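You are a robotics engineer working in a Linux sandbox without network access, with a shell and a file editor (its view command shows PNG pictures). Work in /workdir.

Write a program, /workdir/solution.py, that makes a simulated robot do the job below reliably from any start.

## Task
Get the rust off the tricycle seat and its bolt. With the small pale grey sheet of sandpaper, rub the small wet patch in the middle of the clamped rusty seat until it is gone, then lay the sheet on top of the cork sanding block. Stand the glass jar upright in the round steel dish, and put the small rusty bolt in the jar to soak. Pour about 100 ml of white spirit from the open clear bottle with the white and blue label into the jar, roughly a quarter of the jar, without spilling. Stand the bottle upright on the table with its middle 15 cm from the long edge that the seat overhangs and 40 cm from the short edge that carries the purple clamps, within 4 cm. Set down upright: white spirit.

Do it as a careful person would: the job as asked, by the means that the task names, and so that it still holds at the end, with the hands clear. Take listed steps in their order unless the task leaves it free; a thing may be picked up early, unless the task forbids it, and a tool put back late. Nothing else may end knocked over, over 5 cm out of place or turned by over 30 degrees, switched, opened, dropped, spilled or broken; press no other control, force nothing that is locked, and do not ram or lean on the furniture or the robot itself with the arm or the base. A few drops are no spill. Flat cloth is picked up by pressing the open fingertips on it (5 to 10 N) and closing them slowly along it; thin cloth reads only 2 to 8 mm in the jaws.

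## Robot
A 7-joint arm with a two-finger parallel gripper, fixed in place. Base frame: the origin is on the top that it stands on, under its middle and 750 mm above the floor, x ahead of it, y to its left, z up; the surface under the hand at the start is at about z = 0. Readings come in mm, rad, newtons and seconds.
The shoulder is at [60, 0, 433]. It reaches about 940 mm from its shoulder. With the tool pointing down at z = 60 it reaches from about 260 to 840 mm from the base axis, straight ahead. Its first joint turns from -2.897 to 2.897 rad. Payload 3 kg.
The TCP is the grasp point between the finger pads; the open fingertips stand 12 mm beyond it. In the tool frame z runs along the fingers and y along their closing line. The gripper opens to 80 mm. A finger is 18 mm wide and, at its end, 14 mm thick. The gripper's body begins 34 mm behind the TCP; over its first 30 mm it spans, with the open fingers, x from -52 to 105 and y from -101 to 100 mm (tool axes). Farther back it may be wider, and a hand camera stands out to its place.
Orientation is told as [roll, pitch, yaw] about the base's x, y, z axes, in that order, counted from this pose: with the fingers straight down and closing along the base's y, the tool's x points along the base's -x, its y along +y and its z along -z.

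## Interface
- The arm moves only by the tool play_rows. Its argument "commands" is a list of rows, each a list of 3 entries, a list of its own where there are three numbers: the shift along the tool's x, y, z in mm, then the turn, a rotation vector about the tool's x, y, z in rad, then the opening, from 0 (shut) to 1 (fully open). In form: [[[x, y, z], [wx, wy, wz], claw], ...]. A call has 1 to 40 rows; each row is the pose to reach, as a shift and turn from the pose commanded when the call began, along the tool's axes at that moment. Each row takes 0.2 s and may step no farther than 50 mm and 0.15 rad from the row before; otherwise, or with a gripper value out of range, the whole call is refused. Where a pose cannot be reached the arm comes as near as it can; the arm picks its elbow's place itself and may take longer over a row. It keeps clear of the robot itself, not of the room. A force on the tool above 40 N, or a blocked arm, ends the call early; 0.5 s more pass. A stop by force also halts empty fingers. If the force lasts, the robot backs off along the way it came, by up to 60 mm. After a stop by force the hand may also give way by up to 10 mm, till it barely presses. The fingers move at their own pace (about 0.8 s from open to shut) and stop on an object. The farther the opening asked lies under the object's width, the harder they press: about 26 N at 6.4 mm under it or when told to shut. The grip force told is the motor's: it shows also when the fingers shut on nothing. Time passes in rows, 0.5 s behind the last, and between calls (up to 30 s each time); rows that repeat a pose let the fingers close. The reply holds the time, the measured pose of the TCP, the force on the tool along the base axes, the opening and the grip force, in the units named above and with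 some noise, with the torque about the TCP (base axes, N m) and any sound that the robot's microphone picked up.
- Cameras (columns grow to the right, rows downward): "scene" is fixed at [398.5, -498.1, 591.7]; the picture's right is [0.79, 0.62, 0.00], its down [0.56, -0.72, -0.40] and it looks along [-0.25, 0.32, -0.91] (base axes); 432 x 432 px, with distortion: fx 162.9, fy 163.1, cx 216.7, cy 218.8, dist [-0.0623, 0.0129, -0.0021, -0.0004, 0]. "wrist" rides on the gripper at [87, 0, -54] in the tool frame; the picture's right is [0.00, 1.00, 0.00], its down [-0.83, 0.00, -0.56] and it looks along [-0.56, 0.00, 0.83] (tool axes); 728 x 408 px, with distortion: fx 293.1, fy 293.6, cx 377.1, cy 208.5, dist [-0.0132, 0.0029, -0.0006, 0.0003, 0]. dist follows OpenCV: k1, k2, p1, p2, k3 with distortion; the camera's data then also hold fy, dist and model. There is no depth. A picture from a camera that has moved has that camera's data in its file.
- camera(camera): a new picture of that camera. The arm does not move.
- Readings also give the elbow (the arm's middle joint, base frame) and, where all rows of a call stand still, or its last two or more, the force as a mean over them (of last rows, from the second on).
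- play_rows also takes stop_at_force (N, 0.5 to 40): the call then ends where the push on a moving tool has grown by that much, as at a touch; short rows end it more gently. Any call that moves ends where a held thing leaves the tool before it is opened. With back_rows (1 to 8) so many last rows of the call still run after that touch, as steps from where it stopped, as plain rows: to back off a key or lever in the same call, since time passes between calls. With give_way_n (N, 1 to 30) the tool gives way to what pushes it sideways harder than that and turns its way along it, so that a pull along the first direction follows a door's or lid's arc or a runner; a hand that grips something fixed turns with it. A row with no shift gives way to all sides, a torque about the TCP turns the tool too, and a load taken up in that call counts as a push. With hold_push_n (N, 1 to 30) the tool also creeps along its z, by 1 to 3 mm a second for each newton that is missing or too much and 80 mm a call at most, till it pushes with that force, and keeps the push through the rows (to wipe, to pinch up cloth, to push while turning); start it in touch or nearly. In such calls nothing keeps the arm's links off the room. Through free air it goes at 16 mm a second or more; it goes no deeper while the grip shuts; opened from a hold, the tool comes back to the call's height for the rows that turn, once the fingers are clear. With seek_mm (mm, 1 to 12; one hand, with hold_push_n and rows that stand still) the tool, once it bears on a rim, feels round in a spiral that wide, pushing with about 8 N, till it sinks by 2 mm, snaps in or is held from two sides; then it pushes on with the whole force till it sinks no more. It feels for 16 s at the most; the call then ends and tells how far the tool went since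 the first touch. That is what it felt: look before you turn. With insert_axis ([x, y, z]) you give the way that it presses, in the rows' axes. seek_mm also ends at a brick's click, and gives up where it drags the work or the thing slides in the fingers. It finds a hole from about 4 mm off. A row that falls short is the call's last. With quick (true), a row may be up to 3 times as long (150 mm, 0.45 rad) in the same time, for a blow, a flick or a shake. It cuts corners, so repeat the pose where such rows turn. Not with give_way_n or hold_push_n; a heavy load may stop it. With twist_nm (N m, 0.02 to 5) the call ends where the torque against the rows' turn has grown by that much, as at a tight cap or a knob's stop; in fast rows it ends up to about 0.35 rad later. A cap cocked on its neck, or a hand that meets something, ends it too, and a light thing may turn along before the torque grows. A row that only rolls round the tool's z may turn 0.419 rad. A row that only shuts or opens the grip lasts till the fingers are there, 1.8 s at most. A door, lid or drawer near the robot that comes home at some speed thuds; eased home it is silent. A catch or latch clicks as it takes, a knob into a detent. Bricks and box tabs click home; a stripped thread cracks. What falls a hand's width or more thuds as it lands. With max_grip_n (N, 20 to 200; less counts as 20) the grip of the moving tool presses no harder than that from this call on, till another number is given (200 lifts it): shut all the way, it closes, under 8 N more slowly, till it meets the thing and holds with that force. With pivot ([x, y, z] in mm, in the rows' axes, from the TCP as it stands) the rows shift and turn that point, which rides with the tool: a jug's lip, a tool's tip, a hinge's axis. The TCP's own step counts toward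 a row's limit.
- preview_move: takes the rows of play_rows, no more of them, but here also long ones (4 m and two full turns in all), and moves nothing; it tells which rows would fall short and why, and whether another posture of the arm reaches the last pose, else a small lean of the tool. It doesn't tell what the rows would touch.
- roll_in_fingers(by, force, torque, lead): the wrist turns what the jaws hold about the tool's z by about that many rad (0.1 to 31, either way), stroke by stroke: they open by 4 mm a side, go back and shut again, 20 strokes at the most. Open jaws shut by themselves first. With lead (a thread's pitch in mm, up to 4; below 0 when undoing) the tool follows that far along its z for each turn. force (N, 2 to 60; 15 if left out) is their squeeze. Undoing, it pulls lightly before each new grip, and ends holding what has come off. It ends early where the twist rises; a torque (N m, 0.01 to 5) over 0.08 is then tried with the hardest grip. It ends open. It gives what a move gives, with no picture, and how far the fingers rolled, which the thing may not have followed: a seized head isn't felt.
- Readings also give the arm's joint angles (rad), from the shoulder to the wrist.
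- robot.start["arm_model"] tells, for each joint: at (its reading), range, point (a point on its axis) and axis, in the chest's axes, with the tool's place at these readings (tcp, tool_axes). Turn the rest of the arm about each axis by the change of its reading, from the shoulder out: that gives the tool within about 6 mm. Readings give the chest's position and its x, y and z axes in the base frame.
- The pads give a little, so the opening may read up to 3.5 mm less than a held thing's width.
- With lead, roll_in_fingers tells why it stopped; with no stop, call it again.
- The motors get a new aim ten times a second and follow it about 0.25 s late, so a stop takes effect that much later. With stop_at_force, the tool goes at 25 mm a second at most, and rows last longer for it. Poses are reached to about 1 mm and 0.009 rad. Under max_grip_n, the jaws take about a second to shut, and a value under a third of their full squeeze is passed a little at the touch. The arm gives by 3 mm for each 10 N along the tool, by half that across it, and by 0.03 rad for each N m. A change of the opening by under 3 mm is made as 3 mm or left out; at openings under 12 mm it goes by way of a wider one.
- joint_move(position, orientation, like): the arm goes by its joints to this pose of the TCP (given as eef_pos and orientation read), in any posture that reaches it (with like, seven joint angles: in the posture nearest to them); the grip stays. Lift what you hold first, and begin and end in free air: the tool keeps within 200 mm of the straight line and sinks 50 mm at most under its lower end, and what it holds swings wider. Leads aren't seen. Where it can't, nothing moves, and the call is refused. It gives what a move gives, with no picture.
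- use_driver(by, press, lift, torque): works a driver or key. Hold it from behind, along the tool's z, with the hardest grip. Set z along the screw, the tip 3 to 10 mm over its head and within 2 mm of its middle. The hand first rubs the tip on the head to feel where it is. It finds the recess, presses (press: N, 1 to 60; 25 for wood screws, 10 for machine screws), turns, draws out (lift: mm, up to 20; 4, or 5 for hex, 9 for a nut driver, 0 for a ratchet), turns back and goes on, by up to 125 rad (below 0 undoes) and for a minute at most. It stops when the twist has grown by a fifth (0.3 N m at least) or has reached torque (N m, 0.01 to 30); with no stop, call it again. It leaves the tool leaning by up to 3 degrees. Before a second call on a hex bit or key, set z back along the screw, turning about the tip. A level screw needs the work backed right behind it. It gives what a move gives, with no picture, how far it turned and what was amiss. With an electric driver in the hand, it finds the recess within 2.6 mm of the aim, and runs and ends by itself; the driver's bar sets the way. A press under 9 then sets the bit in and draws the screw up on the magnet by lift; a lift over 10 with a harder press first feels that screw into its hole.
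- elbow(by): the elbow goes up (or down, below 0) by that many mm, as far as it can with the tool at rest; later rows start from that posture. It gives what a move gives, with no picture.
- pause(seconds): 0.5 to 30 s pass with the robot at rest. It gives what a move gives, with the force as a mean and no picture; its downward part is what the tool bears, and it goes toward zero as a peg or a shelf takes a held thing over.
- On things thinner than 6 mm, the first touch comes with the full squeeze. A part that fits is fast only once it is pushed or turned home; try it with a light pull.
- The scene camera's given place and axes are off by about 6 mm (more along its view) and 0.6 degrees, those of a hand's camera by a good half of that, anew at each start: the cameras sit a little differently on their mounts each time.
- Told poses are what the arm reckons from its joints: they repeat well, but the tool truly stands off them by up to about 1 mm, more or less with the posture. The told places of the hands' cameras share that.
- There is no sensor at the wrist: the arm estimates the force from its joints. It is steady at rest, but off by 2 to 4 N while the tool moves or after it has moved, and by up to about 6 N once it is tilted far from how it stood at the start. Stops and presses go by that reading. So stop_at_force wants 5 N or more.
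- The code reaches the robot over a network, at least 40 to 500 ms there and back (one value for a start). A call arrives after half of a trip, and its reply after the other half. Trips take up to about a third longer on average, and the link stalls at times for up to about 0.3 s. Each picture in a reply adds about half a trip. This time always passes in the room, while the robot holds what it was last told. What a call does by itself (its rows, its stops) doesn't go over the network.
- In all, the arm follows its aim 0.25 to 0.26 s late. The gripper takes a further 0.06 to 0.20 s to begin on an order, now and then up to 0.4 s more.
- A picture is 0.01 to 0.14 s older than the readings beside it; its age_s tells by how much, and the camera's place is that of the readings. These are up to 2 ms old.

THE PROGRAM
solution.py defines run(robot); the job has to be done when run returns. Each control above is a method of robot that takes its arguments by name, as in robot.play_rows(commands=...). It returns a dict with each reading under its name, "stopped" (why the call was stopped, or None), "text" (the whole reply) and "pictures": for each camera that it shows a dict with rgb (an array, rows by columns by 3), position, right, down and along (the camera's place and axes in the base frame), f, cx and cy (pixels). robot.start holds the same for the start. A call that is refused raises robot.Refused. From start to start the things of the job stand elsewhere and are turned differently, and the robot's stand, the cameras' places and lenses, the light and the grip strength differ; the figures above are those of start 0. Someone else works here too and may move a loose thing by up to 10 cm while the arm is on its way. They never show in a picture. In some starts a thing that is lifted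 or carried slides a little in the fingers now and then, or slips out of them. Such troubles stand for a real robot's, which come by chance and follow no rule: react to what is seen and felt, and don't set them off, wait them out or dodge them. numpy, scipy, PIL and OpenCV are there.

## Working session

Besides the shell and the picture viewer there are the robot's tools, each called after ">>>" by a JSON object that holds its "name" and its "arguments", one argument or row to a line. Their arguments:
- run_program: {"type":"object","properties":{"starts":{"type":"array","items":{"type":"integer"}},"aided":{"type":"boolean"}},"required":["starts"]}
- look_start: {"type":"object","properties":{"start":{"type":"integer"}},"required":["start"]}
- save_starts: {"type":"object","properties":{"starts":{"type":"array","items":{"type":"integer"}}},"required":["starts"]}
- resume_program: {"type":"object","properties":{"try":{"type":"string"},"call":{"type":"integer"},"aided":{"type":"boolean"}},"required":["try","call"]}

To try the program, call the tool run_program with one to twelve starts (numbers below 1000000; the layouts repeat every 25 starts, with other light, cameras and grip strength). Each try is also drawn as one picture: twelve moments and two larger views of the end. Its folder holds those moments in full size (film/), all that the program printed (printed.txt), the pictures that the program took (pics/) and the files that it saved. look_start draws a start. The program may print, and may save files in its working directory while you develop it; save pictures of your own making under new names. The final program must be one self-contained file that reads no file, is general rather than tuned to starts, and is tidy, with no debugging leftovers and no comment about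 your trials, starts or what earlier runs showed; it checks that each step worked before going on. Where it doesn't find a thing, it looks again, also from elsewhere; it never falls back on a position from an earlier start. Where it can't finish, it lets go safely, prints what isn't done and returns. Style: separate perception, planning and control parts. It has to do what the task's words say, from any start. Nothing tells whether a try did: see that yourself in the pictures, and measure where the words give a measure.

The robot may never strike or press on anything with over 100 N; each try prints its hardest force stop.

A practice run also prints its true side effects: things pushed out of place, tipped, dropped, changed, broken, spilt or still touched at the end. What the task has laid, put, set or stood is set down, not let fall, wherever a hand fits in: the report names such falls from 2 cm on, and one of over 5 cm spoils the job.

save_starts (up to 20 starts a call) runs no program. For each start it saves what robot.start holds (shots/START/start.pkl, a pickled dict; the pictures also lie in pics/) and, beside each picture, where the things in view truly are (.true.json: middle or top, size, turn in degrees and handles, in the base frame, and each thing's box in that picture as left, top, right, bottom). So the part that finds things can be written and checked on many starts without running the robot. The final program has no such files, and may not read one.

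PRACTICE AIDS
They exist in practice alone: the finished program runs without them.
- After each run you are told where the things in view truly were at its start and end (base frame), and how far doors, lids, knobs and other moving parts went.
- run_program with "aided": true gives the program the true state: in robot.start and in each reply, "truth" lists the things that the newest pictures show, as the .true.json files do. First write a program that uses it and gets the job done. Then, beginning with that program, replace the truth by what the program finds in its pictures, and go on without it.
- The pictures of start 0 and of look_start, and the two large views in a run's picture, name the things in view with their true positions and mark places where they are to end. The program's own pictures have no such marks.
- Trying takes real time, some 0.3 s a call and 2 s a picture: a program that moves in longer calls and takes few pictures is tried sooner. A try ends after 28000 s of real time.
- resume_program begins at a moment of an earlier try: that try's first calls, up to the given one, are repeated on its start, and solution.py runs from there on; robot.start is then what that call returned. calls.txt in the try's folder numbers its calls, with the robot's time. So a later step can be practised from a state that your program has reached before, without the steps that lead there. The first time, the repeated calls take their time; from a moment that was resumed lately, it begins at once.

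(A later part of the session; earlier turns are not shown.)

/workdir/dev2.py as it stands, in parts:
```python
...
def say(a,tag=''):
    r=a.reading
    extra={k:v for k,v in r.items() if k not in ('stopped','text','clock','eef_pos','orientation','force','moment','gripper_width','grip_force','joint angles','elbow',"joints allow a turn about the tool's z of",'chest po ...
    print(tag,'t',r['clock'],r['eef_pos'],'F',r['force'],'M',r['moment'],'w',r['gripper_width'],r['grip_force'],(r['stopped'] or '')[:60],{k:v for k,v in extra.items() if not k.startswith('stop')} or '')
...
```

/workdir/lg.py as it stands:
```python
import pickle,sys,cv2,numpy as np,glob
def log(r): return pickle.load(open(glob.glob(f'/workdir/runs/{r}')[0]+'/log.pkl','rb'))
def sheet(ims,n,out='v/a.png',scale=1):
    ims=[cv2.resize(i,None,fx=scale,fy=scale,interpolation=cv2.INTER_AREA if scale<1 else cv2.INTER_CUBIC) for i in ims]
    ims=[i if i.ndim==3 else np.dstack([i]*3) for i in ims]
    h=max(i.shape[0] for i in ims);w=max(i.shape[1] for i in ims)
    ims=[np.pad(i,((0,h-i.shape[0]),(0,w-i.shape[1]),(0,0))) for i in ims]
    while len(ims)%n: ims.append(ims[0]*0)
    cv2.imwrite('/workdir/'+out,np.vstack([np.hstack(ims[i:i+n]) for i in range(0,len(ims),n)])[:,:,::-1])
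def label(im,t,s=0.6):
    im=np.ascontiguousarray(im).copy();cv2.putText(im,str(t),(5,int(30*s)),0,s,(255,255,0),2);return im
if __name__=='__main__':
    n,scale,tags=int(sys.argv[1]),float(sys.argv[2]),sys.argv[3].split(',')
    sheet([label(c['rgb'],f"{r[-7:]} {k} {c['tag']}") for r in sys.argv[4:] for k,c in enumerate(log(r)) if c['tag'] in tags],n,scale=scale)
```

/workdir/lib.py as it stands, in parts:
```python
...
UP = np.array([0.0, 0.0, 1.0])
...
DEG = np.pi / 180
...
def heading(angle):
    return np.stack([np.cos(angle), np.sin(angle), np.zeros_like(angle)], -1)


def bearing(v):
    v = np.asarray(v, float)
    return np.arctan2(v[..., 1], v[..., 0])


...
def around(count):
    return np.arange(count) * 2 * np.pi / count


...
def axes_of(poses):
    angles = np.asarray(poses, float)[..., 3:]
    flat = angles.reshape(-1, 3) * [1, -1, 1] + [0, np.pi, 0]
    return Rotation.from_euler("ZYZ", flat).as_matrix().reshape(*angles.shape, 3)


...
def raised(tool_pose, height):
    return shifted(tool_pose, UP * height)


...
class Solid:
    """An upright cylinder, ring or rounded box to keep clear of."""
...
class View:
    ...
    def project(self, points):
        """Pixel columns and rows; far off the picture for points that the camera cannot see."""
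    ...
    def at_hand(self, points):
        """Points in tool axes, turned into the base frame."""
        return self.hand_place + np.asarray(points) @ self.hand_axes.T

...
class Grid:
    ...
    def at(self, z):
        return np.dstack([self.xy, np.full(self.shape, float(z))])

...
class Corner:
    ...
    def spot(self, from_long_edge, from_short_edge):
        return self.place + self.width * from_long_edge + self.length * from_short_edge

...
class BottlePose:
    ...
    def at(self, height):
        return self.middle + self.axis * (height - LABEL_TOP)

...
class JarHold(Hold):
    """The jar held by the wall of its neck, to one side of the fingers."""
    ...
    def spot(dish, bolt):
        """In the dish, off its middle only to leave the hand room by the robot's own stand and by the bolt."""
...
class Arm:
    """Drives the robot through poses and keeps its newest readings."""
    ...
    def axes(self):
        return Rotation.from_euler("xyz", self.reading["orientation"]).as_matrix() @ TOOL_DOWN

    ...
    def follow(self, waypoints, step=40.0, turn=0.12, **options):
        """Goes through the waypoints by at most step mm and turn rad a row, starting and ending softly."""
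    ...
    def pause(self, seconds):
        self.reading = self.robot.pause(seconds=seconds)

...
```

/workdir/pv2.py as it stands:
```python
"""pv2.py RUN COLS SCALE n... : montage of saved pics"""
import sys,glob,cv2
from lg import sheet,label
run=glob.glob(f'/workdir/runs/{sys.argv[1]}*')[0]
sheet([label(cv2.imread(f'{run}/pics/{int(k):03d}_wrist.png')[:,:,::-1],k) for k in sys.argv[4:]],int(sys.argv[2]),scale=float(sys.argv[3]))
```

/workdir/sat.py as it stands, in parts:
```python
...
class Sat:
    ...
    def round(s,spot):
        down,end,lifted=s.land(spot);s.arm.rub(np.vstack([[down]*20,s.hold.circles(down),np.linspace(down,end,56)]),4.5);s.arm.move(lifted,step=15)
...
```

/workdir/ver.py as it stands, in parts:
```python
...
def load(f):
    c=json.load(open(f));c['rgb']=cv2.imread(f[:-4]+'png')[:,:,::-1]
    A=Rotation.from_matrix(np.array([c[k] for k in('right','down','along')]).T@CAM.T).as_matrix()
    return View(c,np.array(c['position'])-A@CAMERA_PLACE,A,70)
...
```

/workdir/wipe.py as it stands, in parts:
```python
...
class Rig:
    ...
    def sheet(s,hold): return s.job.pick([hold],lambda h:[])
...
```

View /workdir/runs/081_start534/film.png

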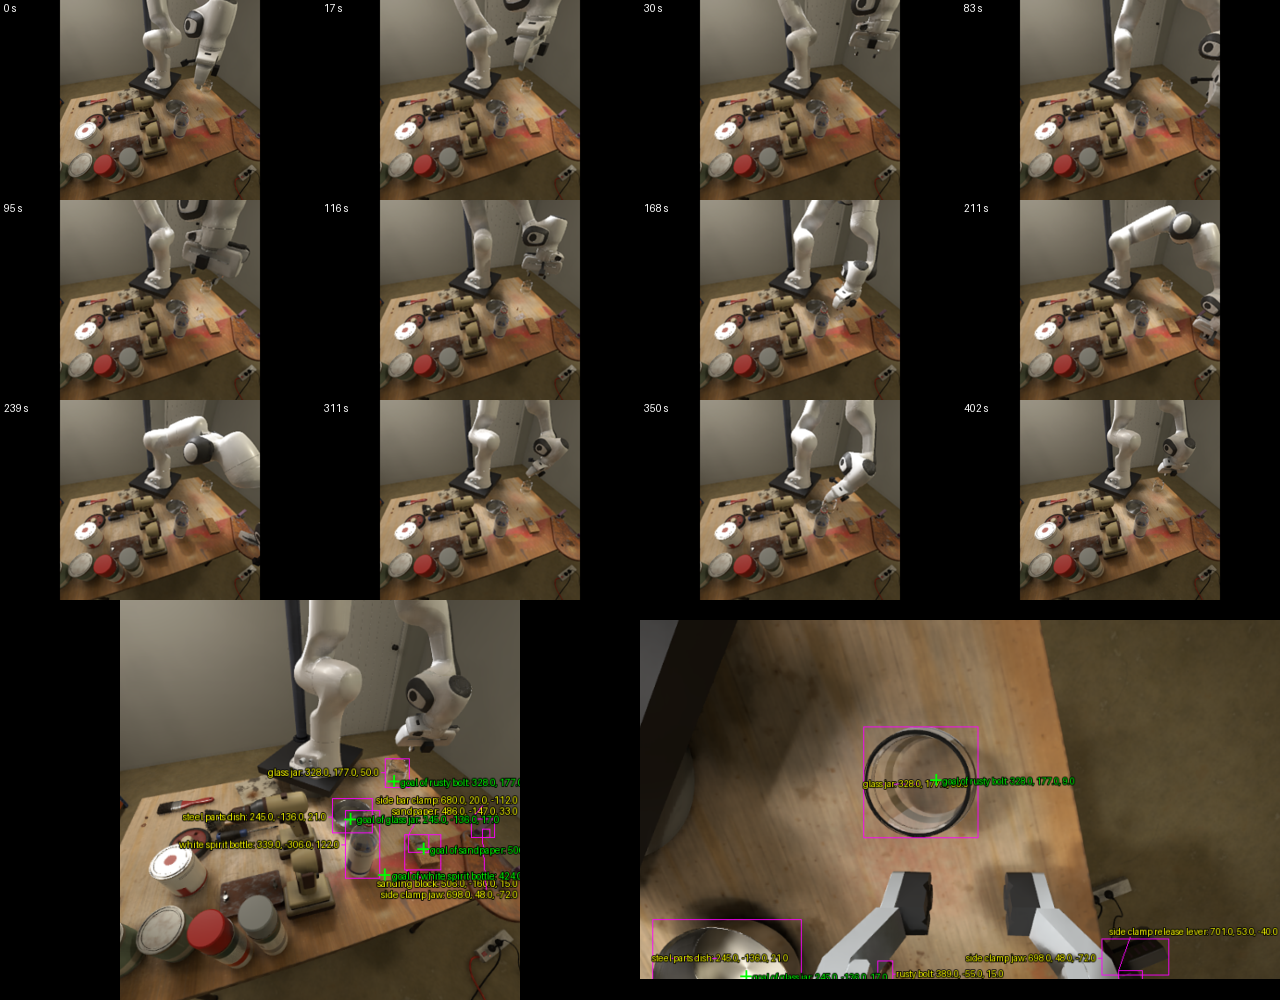

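```bash
cd /workdir && python pv2.py 081_start534 2 0.9 104 110 117 124 131 144; sed -n '/^class Hold/,/^class SheetHold/p;/^class JarHold/,/^class BoltHold/p' src/q_routes.py; python - <<'E'
from ver import *
for k in (110,117,124,131,137,144):
    v=load(f'runs/081_start534/pics/{k}_wrist.json');print(k,v.hand_place.round(1),v.hand_axes[:,2].round(2),v.hand_axes[:,0].round(2))
E
cat devrun.py | head -80
```

```text
class Hold:
    """A way to hold a thing. Its routes go by a pose with a good view and a near one to that of the grasp."""

    NAME, OPENING, RELEASE_OPENING, WIDTHS = None, FULL_OPENING, FULL_OPENING, (0.0, 0.0)
    RISE, LIFT, LOWERING, SLACK = 25.0, 50.0, 30.0, (25.0, 8.0)
    CARRY = dict(margin=15)
    PACE = {}
    UPRIGHT, SQUEEZE = False, 200.0

    def __init__(self, lean=0.0):
        self.lean = lean

    @property
    def cost(self):
        return abs(self.lean)

    @property
    def spheres(self):
        return finger_spheres(self.WIDTHS[1])

    @property
    def bulk(self):
        """Points round what is held, in tool axes."""
        directions = np.vstack([np.eye(3), -np.eye(3)])
        return (self.spheres[:, None, :3] + (self.spheres[:, None, 3:] + 5) * directions).reshape(-1, 3)

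    def at(self, foot, yaw):
        """The tool's pose while the thing rests on the point foot."""
        raise NotImplementedError

    def with_point_on(self, point, spot, yaw):
        angles = pose(np.zeros(3), yaw, self.lean)
        return shifted(angles, spot - axes_of(angles) @ point)

    def grasps(self, thing):
        return [self.at(thing.place, yaw) for yaw in around(24)]

    def way_in(self, grasp):
        near = raised(grasp, self.RISE)
        return [shifted(near, -75 * axes_of(grasp)[:, 2]), near]

    def way_down(self, down):
        return self.way_in(raised(down, self.LOWERING - self.RISE))

    def take(self, thing, solids):
        routes = [[*self.way_in(grasp), grasp, raised(grasp, self.LIFT)] for grasp in self.grasps(thing)]
        return Stage(np.array(routes), solids, self.cost, finger_spheres(self.OPENING), margin=15, touched=[thing])

    def put(self, foot, solids, yaws=around(24), costs=0.0, touched=()):
        downs = [self.at(foot, yaw) for yaw in yaws]
        routes = [[*self.way_down(down), down, *self.way_in(down)[::-1]] for down in downs]
        return Stage(np.array(routes), solids, costs, self.spheres, touched=list(touched), release=2,
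                     load_after=finger_spheres(self.RELEASE_OPENING), **self.CARRY)


class SheetHold(Hold):
class JarHold(Hold):
    """The jar held by the wall of its neck, to one side of the fingers."""

    NAME, OPENING, RELEASE_OPENING, WIDTHS = "jar", 36.0, 30.0, (2.0, 12.0)
    RISE, LIFT, LOWERING, SLACK = 30.0, 25.0, DISH_HEIGHT + 8, (15.0, 8.0)
    CARRY = dict(heights=(0, 220, 360), margin=8, may_jump=False)
    PACE = dict(step=25, turn=0.1)
    UPRIGHT = True
    GRIP_RADIUS, GRIP_HEIGHT = 36.5, 96.0

    def __init__(self, lean, side):
        super().__init__(lean)
        self.side = side

    @classmethod
    def all(cls):
        return [cls(lean * DEG, side) for lean in (0, -25, 25, -40) for side in (1, -1)]

    @property
    def spheres(self):
        tool = self.at(np.zeros(3), 0.0)
        ring = cylinder(JAR_RADIUS, (0, 35, 70, JAR_HEIGHT))
        return np.c_[(ring - tool[:3]) @ axes_of(tool), np.zeros(len(ring))]

    def at(self, foot, yaw):
        wall = foot + heading(yaw + self.side * np.pi / 2) * self.GRIP_RADIUS
        return pose(wall + UP * self.GRIP_HEIGHT, yaw, self.lean)

    def way_down(self, down):
        rim = down[:3] - self.at(UP * (DISH_FLOOR - DISH_HEIGHT), down[3])[:3]
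        return [aimed(raised(down, self.LOWERING), rim, 12 * DEG, self.side * 20 * DEG), raised(down, self.LOWERING)]

    @staticmethod
    def spot(dish, bolt):
        """In the dish, off its middle only to leave the hand room by the robot's own stand and by the bolt."""
        def merit(spot):
            return (min(STAND_PLATE.distance(spot), JAR_RADIUS + 20) + 0.3 * min(apart(spot, ARM_TRUNK.place), 260)
                    + 0.4 * min(apart(spot, bolt.place) if bolt else 0, 150) - 0.2 * apart(spot, dish.place))
        spots = [dish.place + heading(angle) * radius for radius in (0, 6, 12, 16) for angle in around(12)]
        return at_height(max(spots, key=merit), DISH_FLOOR)


class BoltHold(Hold):
110 [407.5 162.7 194.3] [-0.36  0.21 -0.91] [-0.78  0.46  0.42]
117 [ 355.5 -113.6  160.6] [-0.37  0.21 -0.91] [-0.79  0.45  0.42]
124 [ 352.6 -113.6  159.5] [-0.37  0.21 -0.91] [-0.79  0.45  0.42]
131 [ 353.8 -114.1  160.1] [-0.36  0.22 -0.91] [-0.79  0.45  0.42]
137 [ 352.8 -114.1  159.4] [-0.37  0.22 -0.91] [-0.78  0.45  0.42]
144 [ 353.4 -113.9  160. ] [-0.36  0.21 -0.91] [-0.79  0.45  0.42]
"""Development wrapper: runs lib.Job with logging."""
import sys,os,time,pickle,traceback;sys.path.insert(0,'/workdir')
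import lib
from lib import *
from dev2 import world,kin_of,say
np.set_printoptions(precision=1,suppress=True,linewidth=200)
S=int(os.getcwd().split('start')[-1]) if 'start' in os.getcwd() else 0
OUT=None
def note(*a):
    global OUT
    OUT=OUT or open('dev.txt','w');print(*a,file=OUT,flush=True)
def caller():
    return '/'.join(f.name for f in traceback.extract_stack()[:-2] if f.filename.endswith('lib.py') and f.name not in('run','attempt','view','<lambda>'))
def instrument(job):
    W,yaw,th,fx=world(S);B=Rotation.from_rotvec(UP*yaw).as_matrix();b=lambda p:((np.asarray(p)[:3]-W(0,0,0))@B)
    arm=job.arm;count=[0];state={};os.makedirs('log',exist_ok=True)
    NAMES=dict(jar='glass jar',dish='steel parts dish',bottle='white spirit bottle',block='sanding block',sheet='sandpaper',bolt='rusty bolt')
    def picture():
        r=arm.robot.camera(camera='wrist');c=dict(r['pictures']['wrist']);c.update(tag=caller(),tcp=arm.place,axes=arm.axes,truth=r.get('truth'),width=arm.width,mount=job.scene.mount)
        state['truth']={t['name']:t for t in c['truth'] or []};pickle.dump(c,open(f'log/{count[0]:03d}.pkl','wb'));count[0]+=1
        state['all']={**state.get('all',{}),**state['truth']};return c
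    arm.picture=picture
    def err(name,thing,src='truth'):
        t=state.get(src,{}).get(NAMES[name]);return f"err {apart(t['centre'],thing.place):.1f}" if t and thing else ''
    def wrap_(obj,name,after):
        f=getattr(obj,name)
        def g(*a,**k):
            t=time.process_time()
            try: r=f(*a,**k)
            except Exception as e:
                if name=='choose' and not os.path.exists('noway.pkl'): pickle.dump((Planner(obj.kin),*a),open('noway.pkl','wb'))
                note(f"  {name} raised {e!r} in {caller()}");raise
            after(r,a,time.process_time()-t);return r
        setattr(obj,name,g)
    sc=job.scene;scores=[]
    for n,(f,e) in list(Scene.FINDERS.items()):
        def g(*a,f=f,n=n):
            r=f(*a);scores.append(round(r[1],2));return r
        Scene.FINDERS[n]=(g,e)
    def took(): r=list(scores);scores.clear();return r
    wrap_(sc,'sketch',lambda r,a,t:note('middle',b(sc.middle),took()))
    wrap_(sc,'build',lambda r,a,t:note(f'build {r} {t:.0f}s goal',b(sc.bottle_goal)[:2],'seat',b(sc.seat.place)[:2],'mount',sc.mount*[1,1,1,57,57,57],took(),[err(n,v,'all')[4:] for n,v in sc.things.items()],sc.unsure or ''))
    wrap_(sc,'look_for',lambda r,a,t:note(f'#{count[0]-1} look {a[0]}',r and b(r.place),took(),err(a[0],r)))
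    wrap_(job.scout.planner,'choose',lambda r,a,t:note(f"  plan {caller().split('/')[-2:][0]} way{r[0]} {'J' if r[1].entry is not None else ''} mark {r[1].mark:.2f} lean {r[1].route[-1][4]/DEG:.0f} {t:.0f}s") if t>8 or r[1].mark<0.3 or r[0]>0 else None)
    wrap_(job,'pick',lambda r,a,t:note(f"held {r.NAME} w {arm.width} grip {arm.reading['grip_force']} t {arm.reading['clock']}"))
    touch=arm.touch
    def touch_(*a,**k):
        f0=arm.reading['force'];touch(*a,**k);note(f"  touch {arm.place[2]-a[0][2]:.1f} w {arm.width} F {f0} -> {arm.reading['force']}")
    arm.touch=touch_
    wrap_(arm,'pinch',lambda r,a,t:note(f"  pinch w {arm.width} drag {np.linalg.norm(a[0]):.0f} q {arm.joints}"))
    wrap_(arm,'stroke',lambda r,a,t:note(f"  stroke w {arm.width} F {arm.reading['force']} z {arm.place[2]:.1f}"))
    wrap_(job,'find_patch',lambda r,a,t:note(f"#{count[0]-1} patch",b(r.place)[:2],np.sum(r.cells),np.round(r.contrast,2)))
    def rest(self,v,f=Patch.rest): r=f(self,v);note(f"#{count[0]-1} rest {r[0]:.2f}",b(r[1])[:2]);return r
    Patch.rest=rest
    def true_bottle():
        t=state['truth'].get(NAMES['bottle']);return t and ((np.array(t['centre'])-arm.place)@arm.axes,t['tilt'])
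    wrap_(job.pouring,'gauge',lambda r,a,t:note(f"#{count[0]-1} gauge",np.round(r,2).tolist(),job.scout.hold.bottle.at(121.5),job.scout.hold.bottle.axis[1:]/DEG,f"w {arm.width} tilt {job.pouring.tilt/DEG:.1f} true",true_bottle()))
    wrap_(job.pouring,'pour_once',lambda r,a,t:note(f"  left {job.pouring.left} head {job.pouring.head}"))
    rows=arm.rows
    def rows_(*a,**k):
        q0=arm.joints;p0=arm.pose;r=rows(*a,**k);last=np.atleast_2d(a[0])[-1]
        gap=np.linalg.norm(arm.place-last[:3]);turn=np.linalg.norm(rotvec(arm.axes.T@axes_of(last)))
        if not r and 'hold_push_n' not in k and (gap>6 or turn>0.05):
            q=q0[None]
            for p in np.atleast_2d(a[0]): q,m=job.scout.planner.kin.solve(q,p[:3],axes_of(p),5)
            note(f'  SHORT {gap:.0f} {turn:.2f}',caller(),len(np.atleast_2d(a[0])),[l[:260] for l in arm.reading['text'].split('\n') if 'row' in l],*[np.round(v,2).tolist() for v in (q0,arm.joints,q[0])])
            pickle.dump((q0,p0,a[0],arm.reading),open(f"short{arm.reading['clock']:.0f}.pkl",'wb'))
        if r and 'stop_at_force' not in k: note('  STOP',r[:120],caller(),b(arm.place))
        return r
    arm.rows=rows_
    jump=arm.jump
    def jump_(p,q):
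        q0=arm.joints;kin=job.scout.planner.kin;P=kin.forward(q0+np.linspace(0,1,41)[:,None]*(q-q0))[0];d=P[-1]-P[0]
        t=((P-P[0])@d/(d@d+1e-9)).clip(0,1);info=f"off {np.linalg.norm(P-P[0]-t[:,None]*d,axis=1).max():.0f} sink {min(P[0,2],P[-1,2])-P[:,2].min():.0f} len {np.linalg.norm(d):.0f}"
        try: jump(p,q);note('  jump ok',info,f"dq {np.abs(arm.joints-q).max():.2f}")
        except Exception: note('  jump REFUSED',info,np.round(q0,2).tolist(),np.round(q,2).tolist());raise
    arm.jump=jump_
    att=job.attempt
    def attempt(*steps):
        step=steps[-1];snap(job,step.__name__);r=att(*steps);note(f"== {step.__name__} {r} t {arm.reading['clock']}");return r
```

View /workdir/v/a.png

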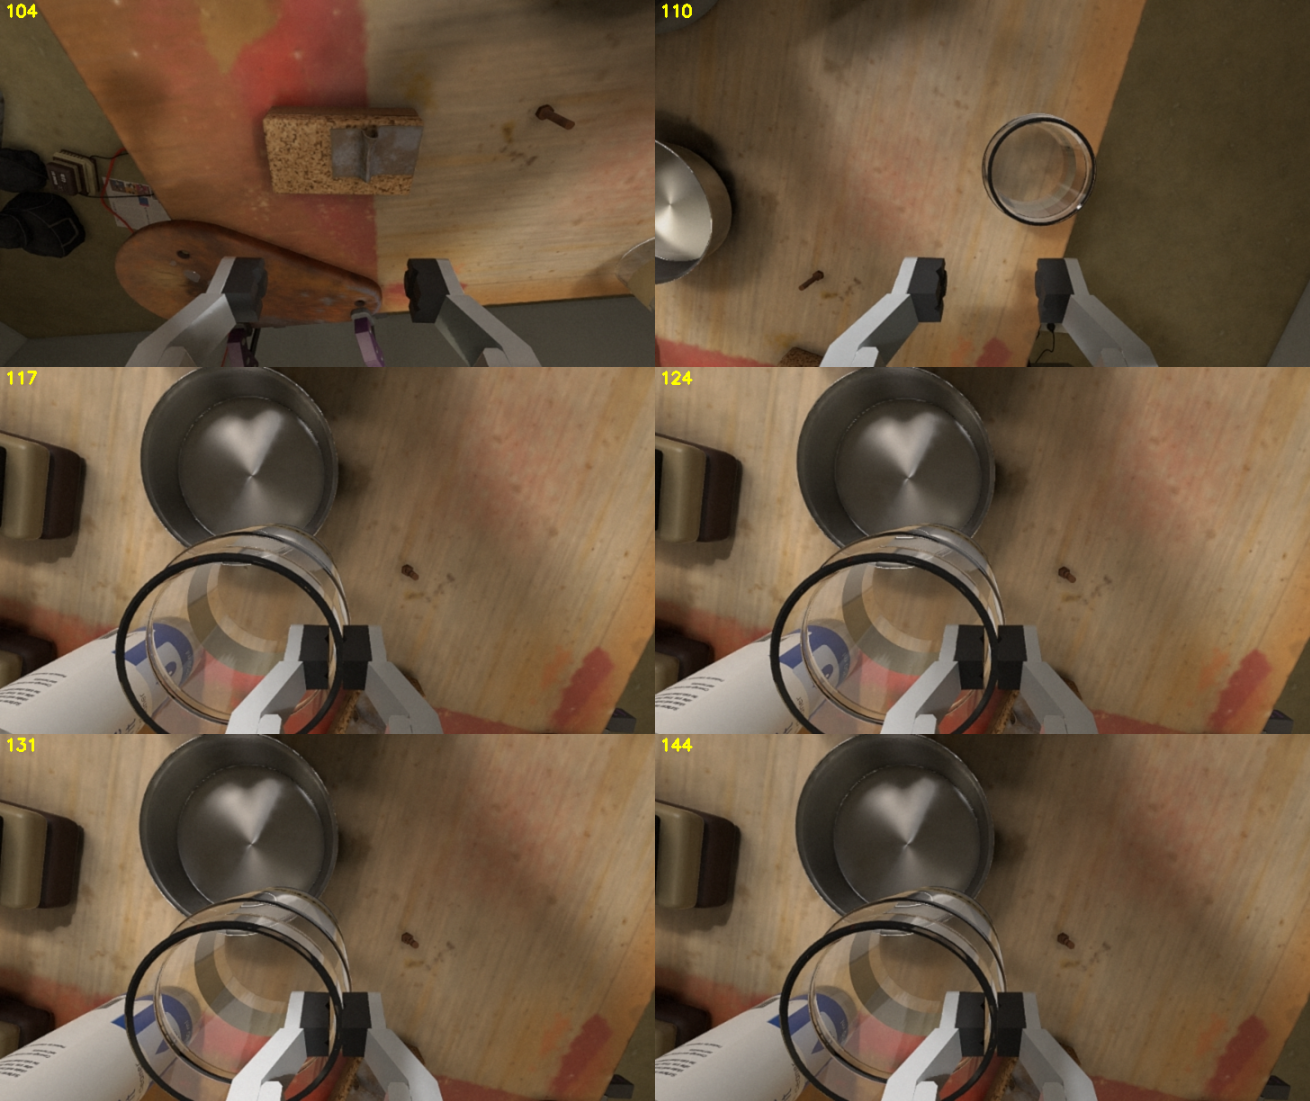

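```bash
cd /workdir && cat > jo.py <<'E'
"""jo.py RUN lean side n...: expected jar (green) on pictures"""
from ver import *
run=glob.glob(f'runs/{sys.argv[1]}*')[0];hold=JarHold(float(sys.argv[2])*DEG,int(sys.argv[3]));ims=[]
for k in sys.argv[4:]:
    v=load(f'{run}/pics/{int(k):03d}_wrist.json');im=cv2.resize(v.rgb.astype(np.uint8),None,fx=2,fy=2,interpolation=cv2.INTER_CUBIC)
    tool=hold.at(np.zeros(3),0.0)
    for r,z in ((38,100),(43,0),(43,19),(43,44)):
        p=v.project(v.at_hand((heading(around(48))*r+UP*z-tool[:3])@axes_of(tool)))
        for x,y in p: cv2.circle(im,(int(2*x+1),int(2*y+1)),2,(0,255,0) if z in(0,100) else (255,255,0),-1)
    ims.append(label(im[250:,200:900],k))
sheet(ims,2,scale=0.95)
E
python jo.py 081_start534 -25 ${SIDE:-1} 117 131; python - <<'E'
from ver import *
v=load('runs/081_start534/pics/117_wrist.json')
for side in (1,-1):
    h=JarHold(-25*DEG,side);t=h.at(np.zeros(3),0.0);print(side,v.at_hand((np.zeros((1,3))-t[:3])@axes_of(t)).round())
print(JarHold.spot(Solid(np.array([245.,-136,0]),75,42),Solid(np.array([389.,-55,0]),6,29)))
E
```

```text
1 [[ 337. -145.   65.]]
-1 [[374. -82.  65.]]
[ 258.86 -144.     14.  ]
```

View /workdir/v/a.png

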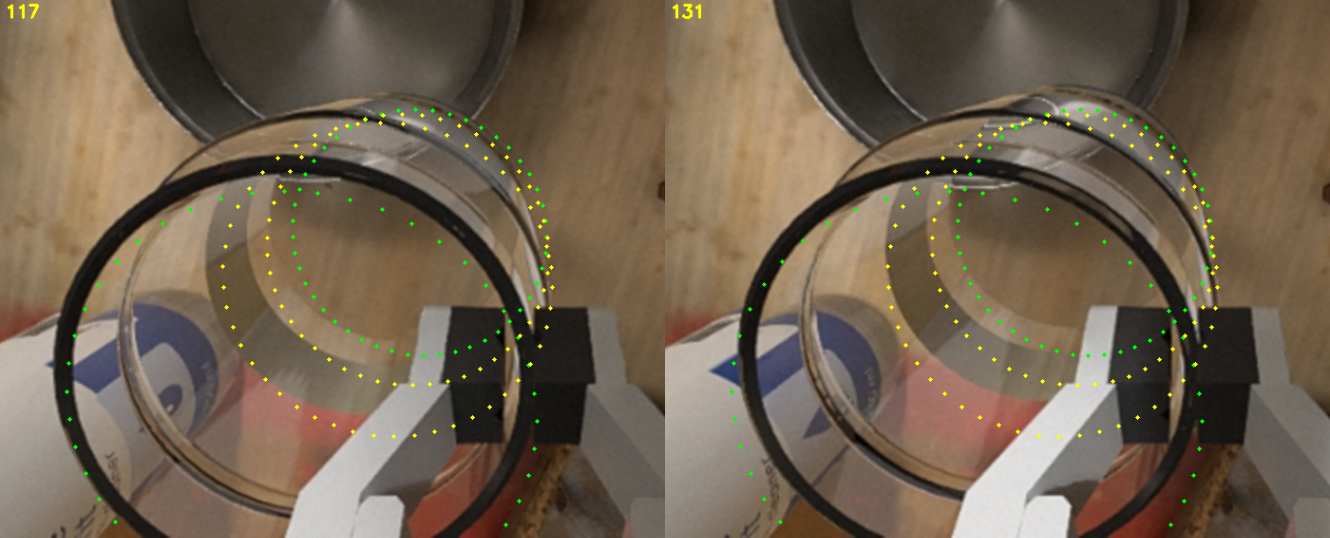

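```bash
cd /workdir && cat > solution.py <<'E'
import sys;sys.path.insert(0,'/workdir')
from lib import *
from dev2 import say
def run(robot):
    arm=Arm(robot);z=arm.axes[:,2];arm.angles=np.array([bearing(z)+np.pi,-np.arccos(-z[2]),0]);arm.opening=0.0
    print('check',np.abs(axes_of(arm.pose)-arm.axes).max());say(arm,'near');print(arm.joints)
    def shot():
        r=robot.camera(camera='wrist');robot.camera(camera='scene')
        print([(t['name'],np.round(t['centre']).tolist(),t.get('tilt')) for t in r['truth'] if 'jar' in t['name'] or 'dish' in t['name']])
    shot();down=raised(arm.pose,-58)
    for k in range(3):
        arm.follow(down,3.0,stop_at_force=5.0);say(arm,'feel');print(arm.reading['text'][:300].replace('\n',' | '));arm.pause(1.0);say(arm,'rest');shot()
E
```

```text
(no output)
```

>>> {"name": "resume_program", "arguments": {
  "try": "081_start534",
  "call": 95,
  "aided": true
}}

```text
start 534: the program ran to its end; ended at 341 s after 14 calls; force stops 0; side effects: brush jar is still touched; picture: runs/082_start534/film.png
truly, at the start (base frame, mm): sandpaper middle [424.0, -113.0, 1.0], its own corners [[430.0, -67.0, 0.0], [386.0, -139.0, 0.0], [418.0, -159.0, 0.0], [463.0, -87.0, 0.0]], 100% lying open; sanding block middle [508.0, -163.0, 15.0], turned -53.0 degrees; glass jar middle [395.0, 211.0, 50.0], turned -145.0 degrees; steel parts dish middle [245.0, -136.0, 21.0], turned -131.0 degrees; rusty bolt middle [389.0, -55.0, 15.0], turned 60.0 degrees; white spirit bottle middle [339.0, -306.0, 122.0], turned 149.0 degrees; work table top [113.0, -424.0, 0.0], turned -135.0 degrees; cordless drill gear slider middle [122.0, -345.0, 238.0], slid to 0.0 (shut 0.0, open 14.0); lamp head middle [264.0,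 -464.0, 218.0], turned to 0.0 degrees (shut -30.0, open 30.0); lamp button middle [278.0, -452.0, 145.0], slid to -0.0 (shut 0.0, open 4.0); cordless drill middle [115.0, -352.0, 146.0], turned -135.0 degrees; cordless drill trigger middle [111.0, -356.0, 154.0], slid to -0.0 (shut 0.0, open 9.0); work lamp middle [260.0, -469.0, 142.0], turned 43.0 degrees; battery pack middle [134.0, -332.0, 28.0], turned -135.0 degrees; battery pack middle [260.0, -469.0, 28.0], turned 43.0 degrees; grey primer can cap middle [236.0, -596.0, 186.0], turned -125.0 degrees
truly, at the end (base frame, mm): sandpaper middle [486.0, -147.0, 33.0], its own corners [[451.0, -134.0, 30.0], [491.0, -182.0, 30.0], [520.0, -158.0, 30.0], [481.0, -111.0, 30.0]], 83% lying open; sanding block middle [506.0, -160.0, 15.0], turned -53.0 degrees; glass jar middle [220.0, -208.0, 93.0], turned -164.0 degrees; steel parts dish middle [244.0, -136.0, 22.0], turned -131.0 degrees; rusty bolt middle [389.0, -55.0, 15.0], turned 60.0 degrees; white spirit bottle middle [339.0, -306.0, 122.0], turned 149.0 degrees; work table top [113.0, -424.0, 0.0], turned -135.0 degrees; cordless drill middle [115.0, -352.0, 146.0], turned -135.0 degrees; battery pack middle [134.0, -332.0, 28.0], turned -135.0 degrees; cordless drill trigger middle [111.0, -356.0, 154.0], slid to -0.0 (shut 0.0, open 9.0); cordless drill gear slider middle [122.0, -345.0, 238.0], slid to 0.0 (shut 0.0, open 14.0); work lamp middle [260.0, -469.0, 142.0], turned 43.0 degrees; lamp head middle [264.0, -464.0, 218.0], turned to 0.0 degrees (shut -30.0, open 30.0); battery pack middle [260.0, -469.0, 28.0], turned 43.0 degrees; wing nut middle [158.0, -486.0, 28.0], turned -135.0 degrees; cordless drill wire brush middle [12.0, -454.0,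 202.0], turned to 0.0 degrees (shut 0.0, open 360.0)
truly, parts that move: cordless drill gear slider slides from 0 (shut) to 14 (open) mm: 0 at the start, 0 to 0 on the way, 0 at the end; lamp head turns from -30 (shut) to 30 (open) degrees: 0 at the start, 0 to 0 on the way, 0 at the end; lamp button slides from 0 (shut) to 4 (open) mm: -0 at the start, -0 to -0 on the way, -0 at the end; cordless drill trigger slides from 0 (shut) to 9 (open) mm: -0 at the start, -0 to -0 on the way, -0 at the end; cordless drill wire brush turns from 0 (shut) to 360 (open) degrees: 0 at the start, 0 to 0 on the way, 0 at the end; side clamp release lever turns from 0 (shut) to 12 (open) degrees: -0 at the start, -0 to -0 on the way, -0 at the end; corner clamp release lever turns from 0 (shut) to 12 (open) degrees: -0 at the start, -0 to -0 on the way, -0 at the end; side clamp jaw slides from 0 (shut) to 195 (open) mm: 45.6 at the start, 45.6 to 45.6 on the way, 45.6 at the end
check 0.005556176588831729
near t 326.5 [240.3, -176.5, 160.6] F [-1.5, 0.0, -2.2] M [0.12, -0.32, 0.11] w 5.1 37.1  
[ 0.71  0.28 -1.28  2.87  0.35  0.67 -0.43]
[('glass jar', [219.0, -208.0, 116.0], 4), ('steel parts dish', [245.0, -136.0, 21.0], 0)]
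feel t 330.3 [241.0, -176.4, 137.9] F [-2.7, 0.1, -0.6] M [0.13, -0.35, 0.1] w 5.1 37.1 stopped in row 10: the force on the tool changed by as much  
clock: 330.3 | eef_pos: [241.0, -176.4, 137.9] | orientation: [-0.002, 0.438, -0.515] | force: [-2.7, 0.1, -0.6] | moment: [0.13, -0.35, 0.1] | gripper_width: 5.1 | grip_force: 37.1 | joint angles: [0.49, 0.356, -1.019, 2.847, 0.49, 0.618, -0.529] | elbow: [226.1, 9.1, 714.0] | joints allow a turn about the tool's z 
rest t 332.1 [241.0, -176.5, 137.9] F [-2.6, -0.3, -2.2] M [0.11, -0.34, 0.09] w 5.1 36.9  {'mean force': [-2.59, -0.3, -2.12]}
[('glass jar', [219.0, -208.0, 94.0], 4), ('steel parts dish', [245.0, -136.0, 21.0], 0)]
feel t 334.3 [241.3, -176.6, 137.9] F [-2.2, -0.1, -0.3] M [0.07, -0.29, 0.13] w 5.1 37.0 stopped in row 3: the force on the tool changed by as much a 
clock: 334.3 | eef_pos: [241.3, -176.6, 137.9] | orientation: [0.0, 0.436, -0.522] | force: [-2.2, -0.1, -0.3] | moment: [0.07, -0.29, 0.13] | gripper_width: 5.1 | grip_force: 37.0 | joint angles: [0.483, 0.354, -1.018, 2.845, 0.492, 0.618, -0.525] | elbow: [226.1, 8.2, 714.0] | joints allow a turn about the tool's z
rest t 336.1 [241.1, -176.5, 137.9] F [-2.0, -0.1, -0.8] M [0.08, -0.28, 0.12] w 5.1 36.6  {'mean force': [-1.9, -0.11, -0.78]}
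[('glass jar', [219.0, -208.0, 94.0], 4), ('steel parts dish', [245.0, -136.0, 21.0], 0)]
feel t 338.5 [241.9, -177.0, 136.3] F [-0.4, 0.6, 1.6] M [-0.08, 0.0, 0.21] w 5.1 36.8 stopped in row 3: the force on the tool changed by as much a 
clock: 338.5 | eef_pos: [241.9, -177.0, 136.3] | orientation: [-0.001, 0.438, -0.515] | force: [-0.4, 0.6, 1.6] | moment: [-0.08, 0.0, 0.21] | gripper_width: 5.1 | grip_force: 36.8 | joint angles: [0.471, 0.361, -1.0, 2.84, 0.496, 0.616, -0.532] | elbow: [228.0, 8.0, 713.1] | joints allow a turn about the tool's z of
rest t 340.2 [241.6, -176.2, 136.5] F [0.0, -0.1, 0.5] M [-0.03, -0.12, 0.21] w 5.1 37.0  {'mean force': [-0.03, 0.04, 0.67]}
[('glass jar', [220.0, -208.0, 93.0], 4), ('steel parts dish', [244.0, -136.0, 22.0], 2)]
```

```bash
cd /workdir && cp old/sol_079.py solution.py; ls runs | tail -2
```

```text
081_start548
082_start534
```

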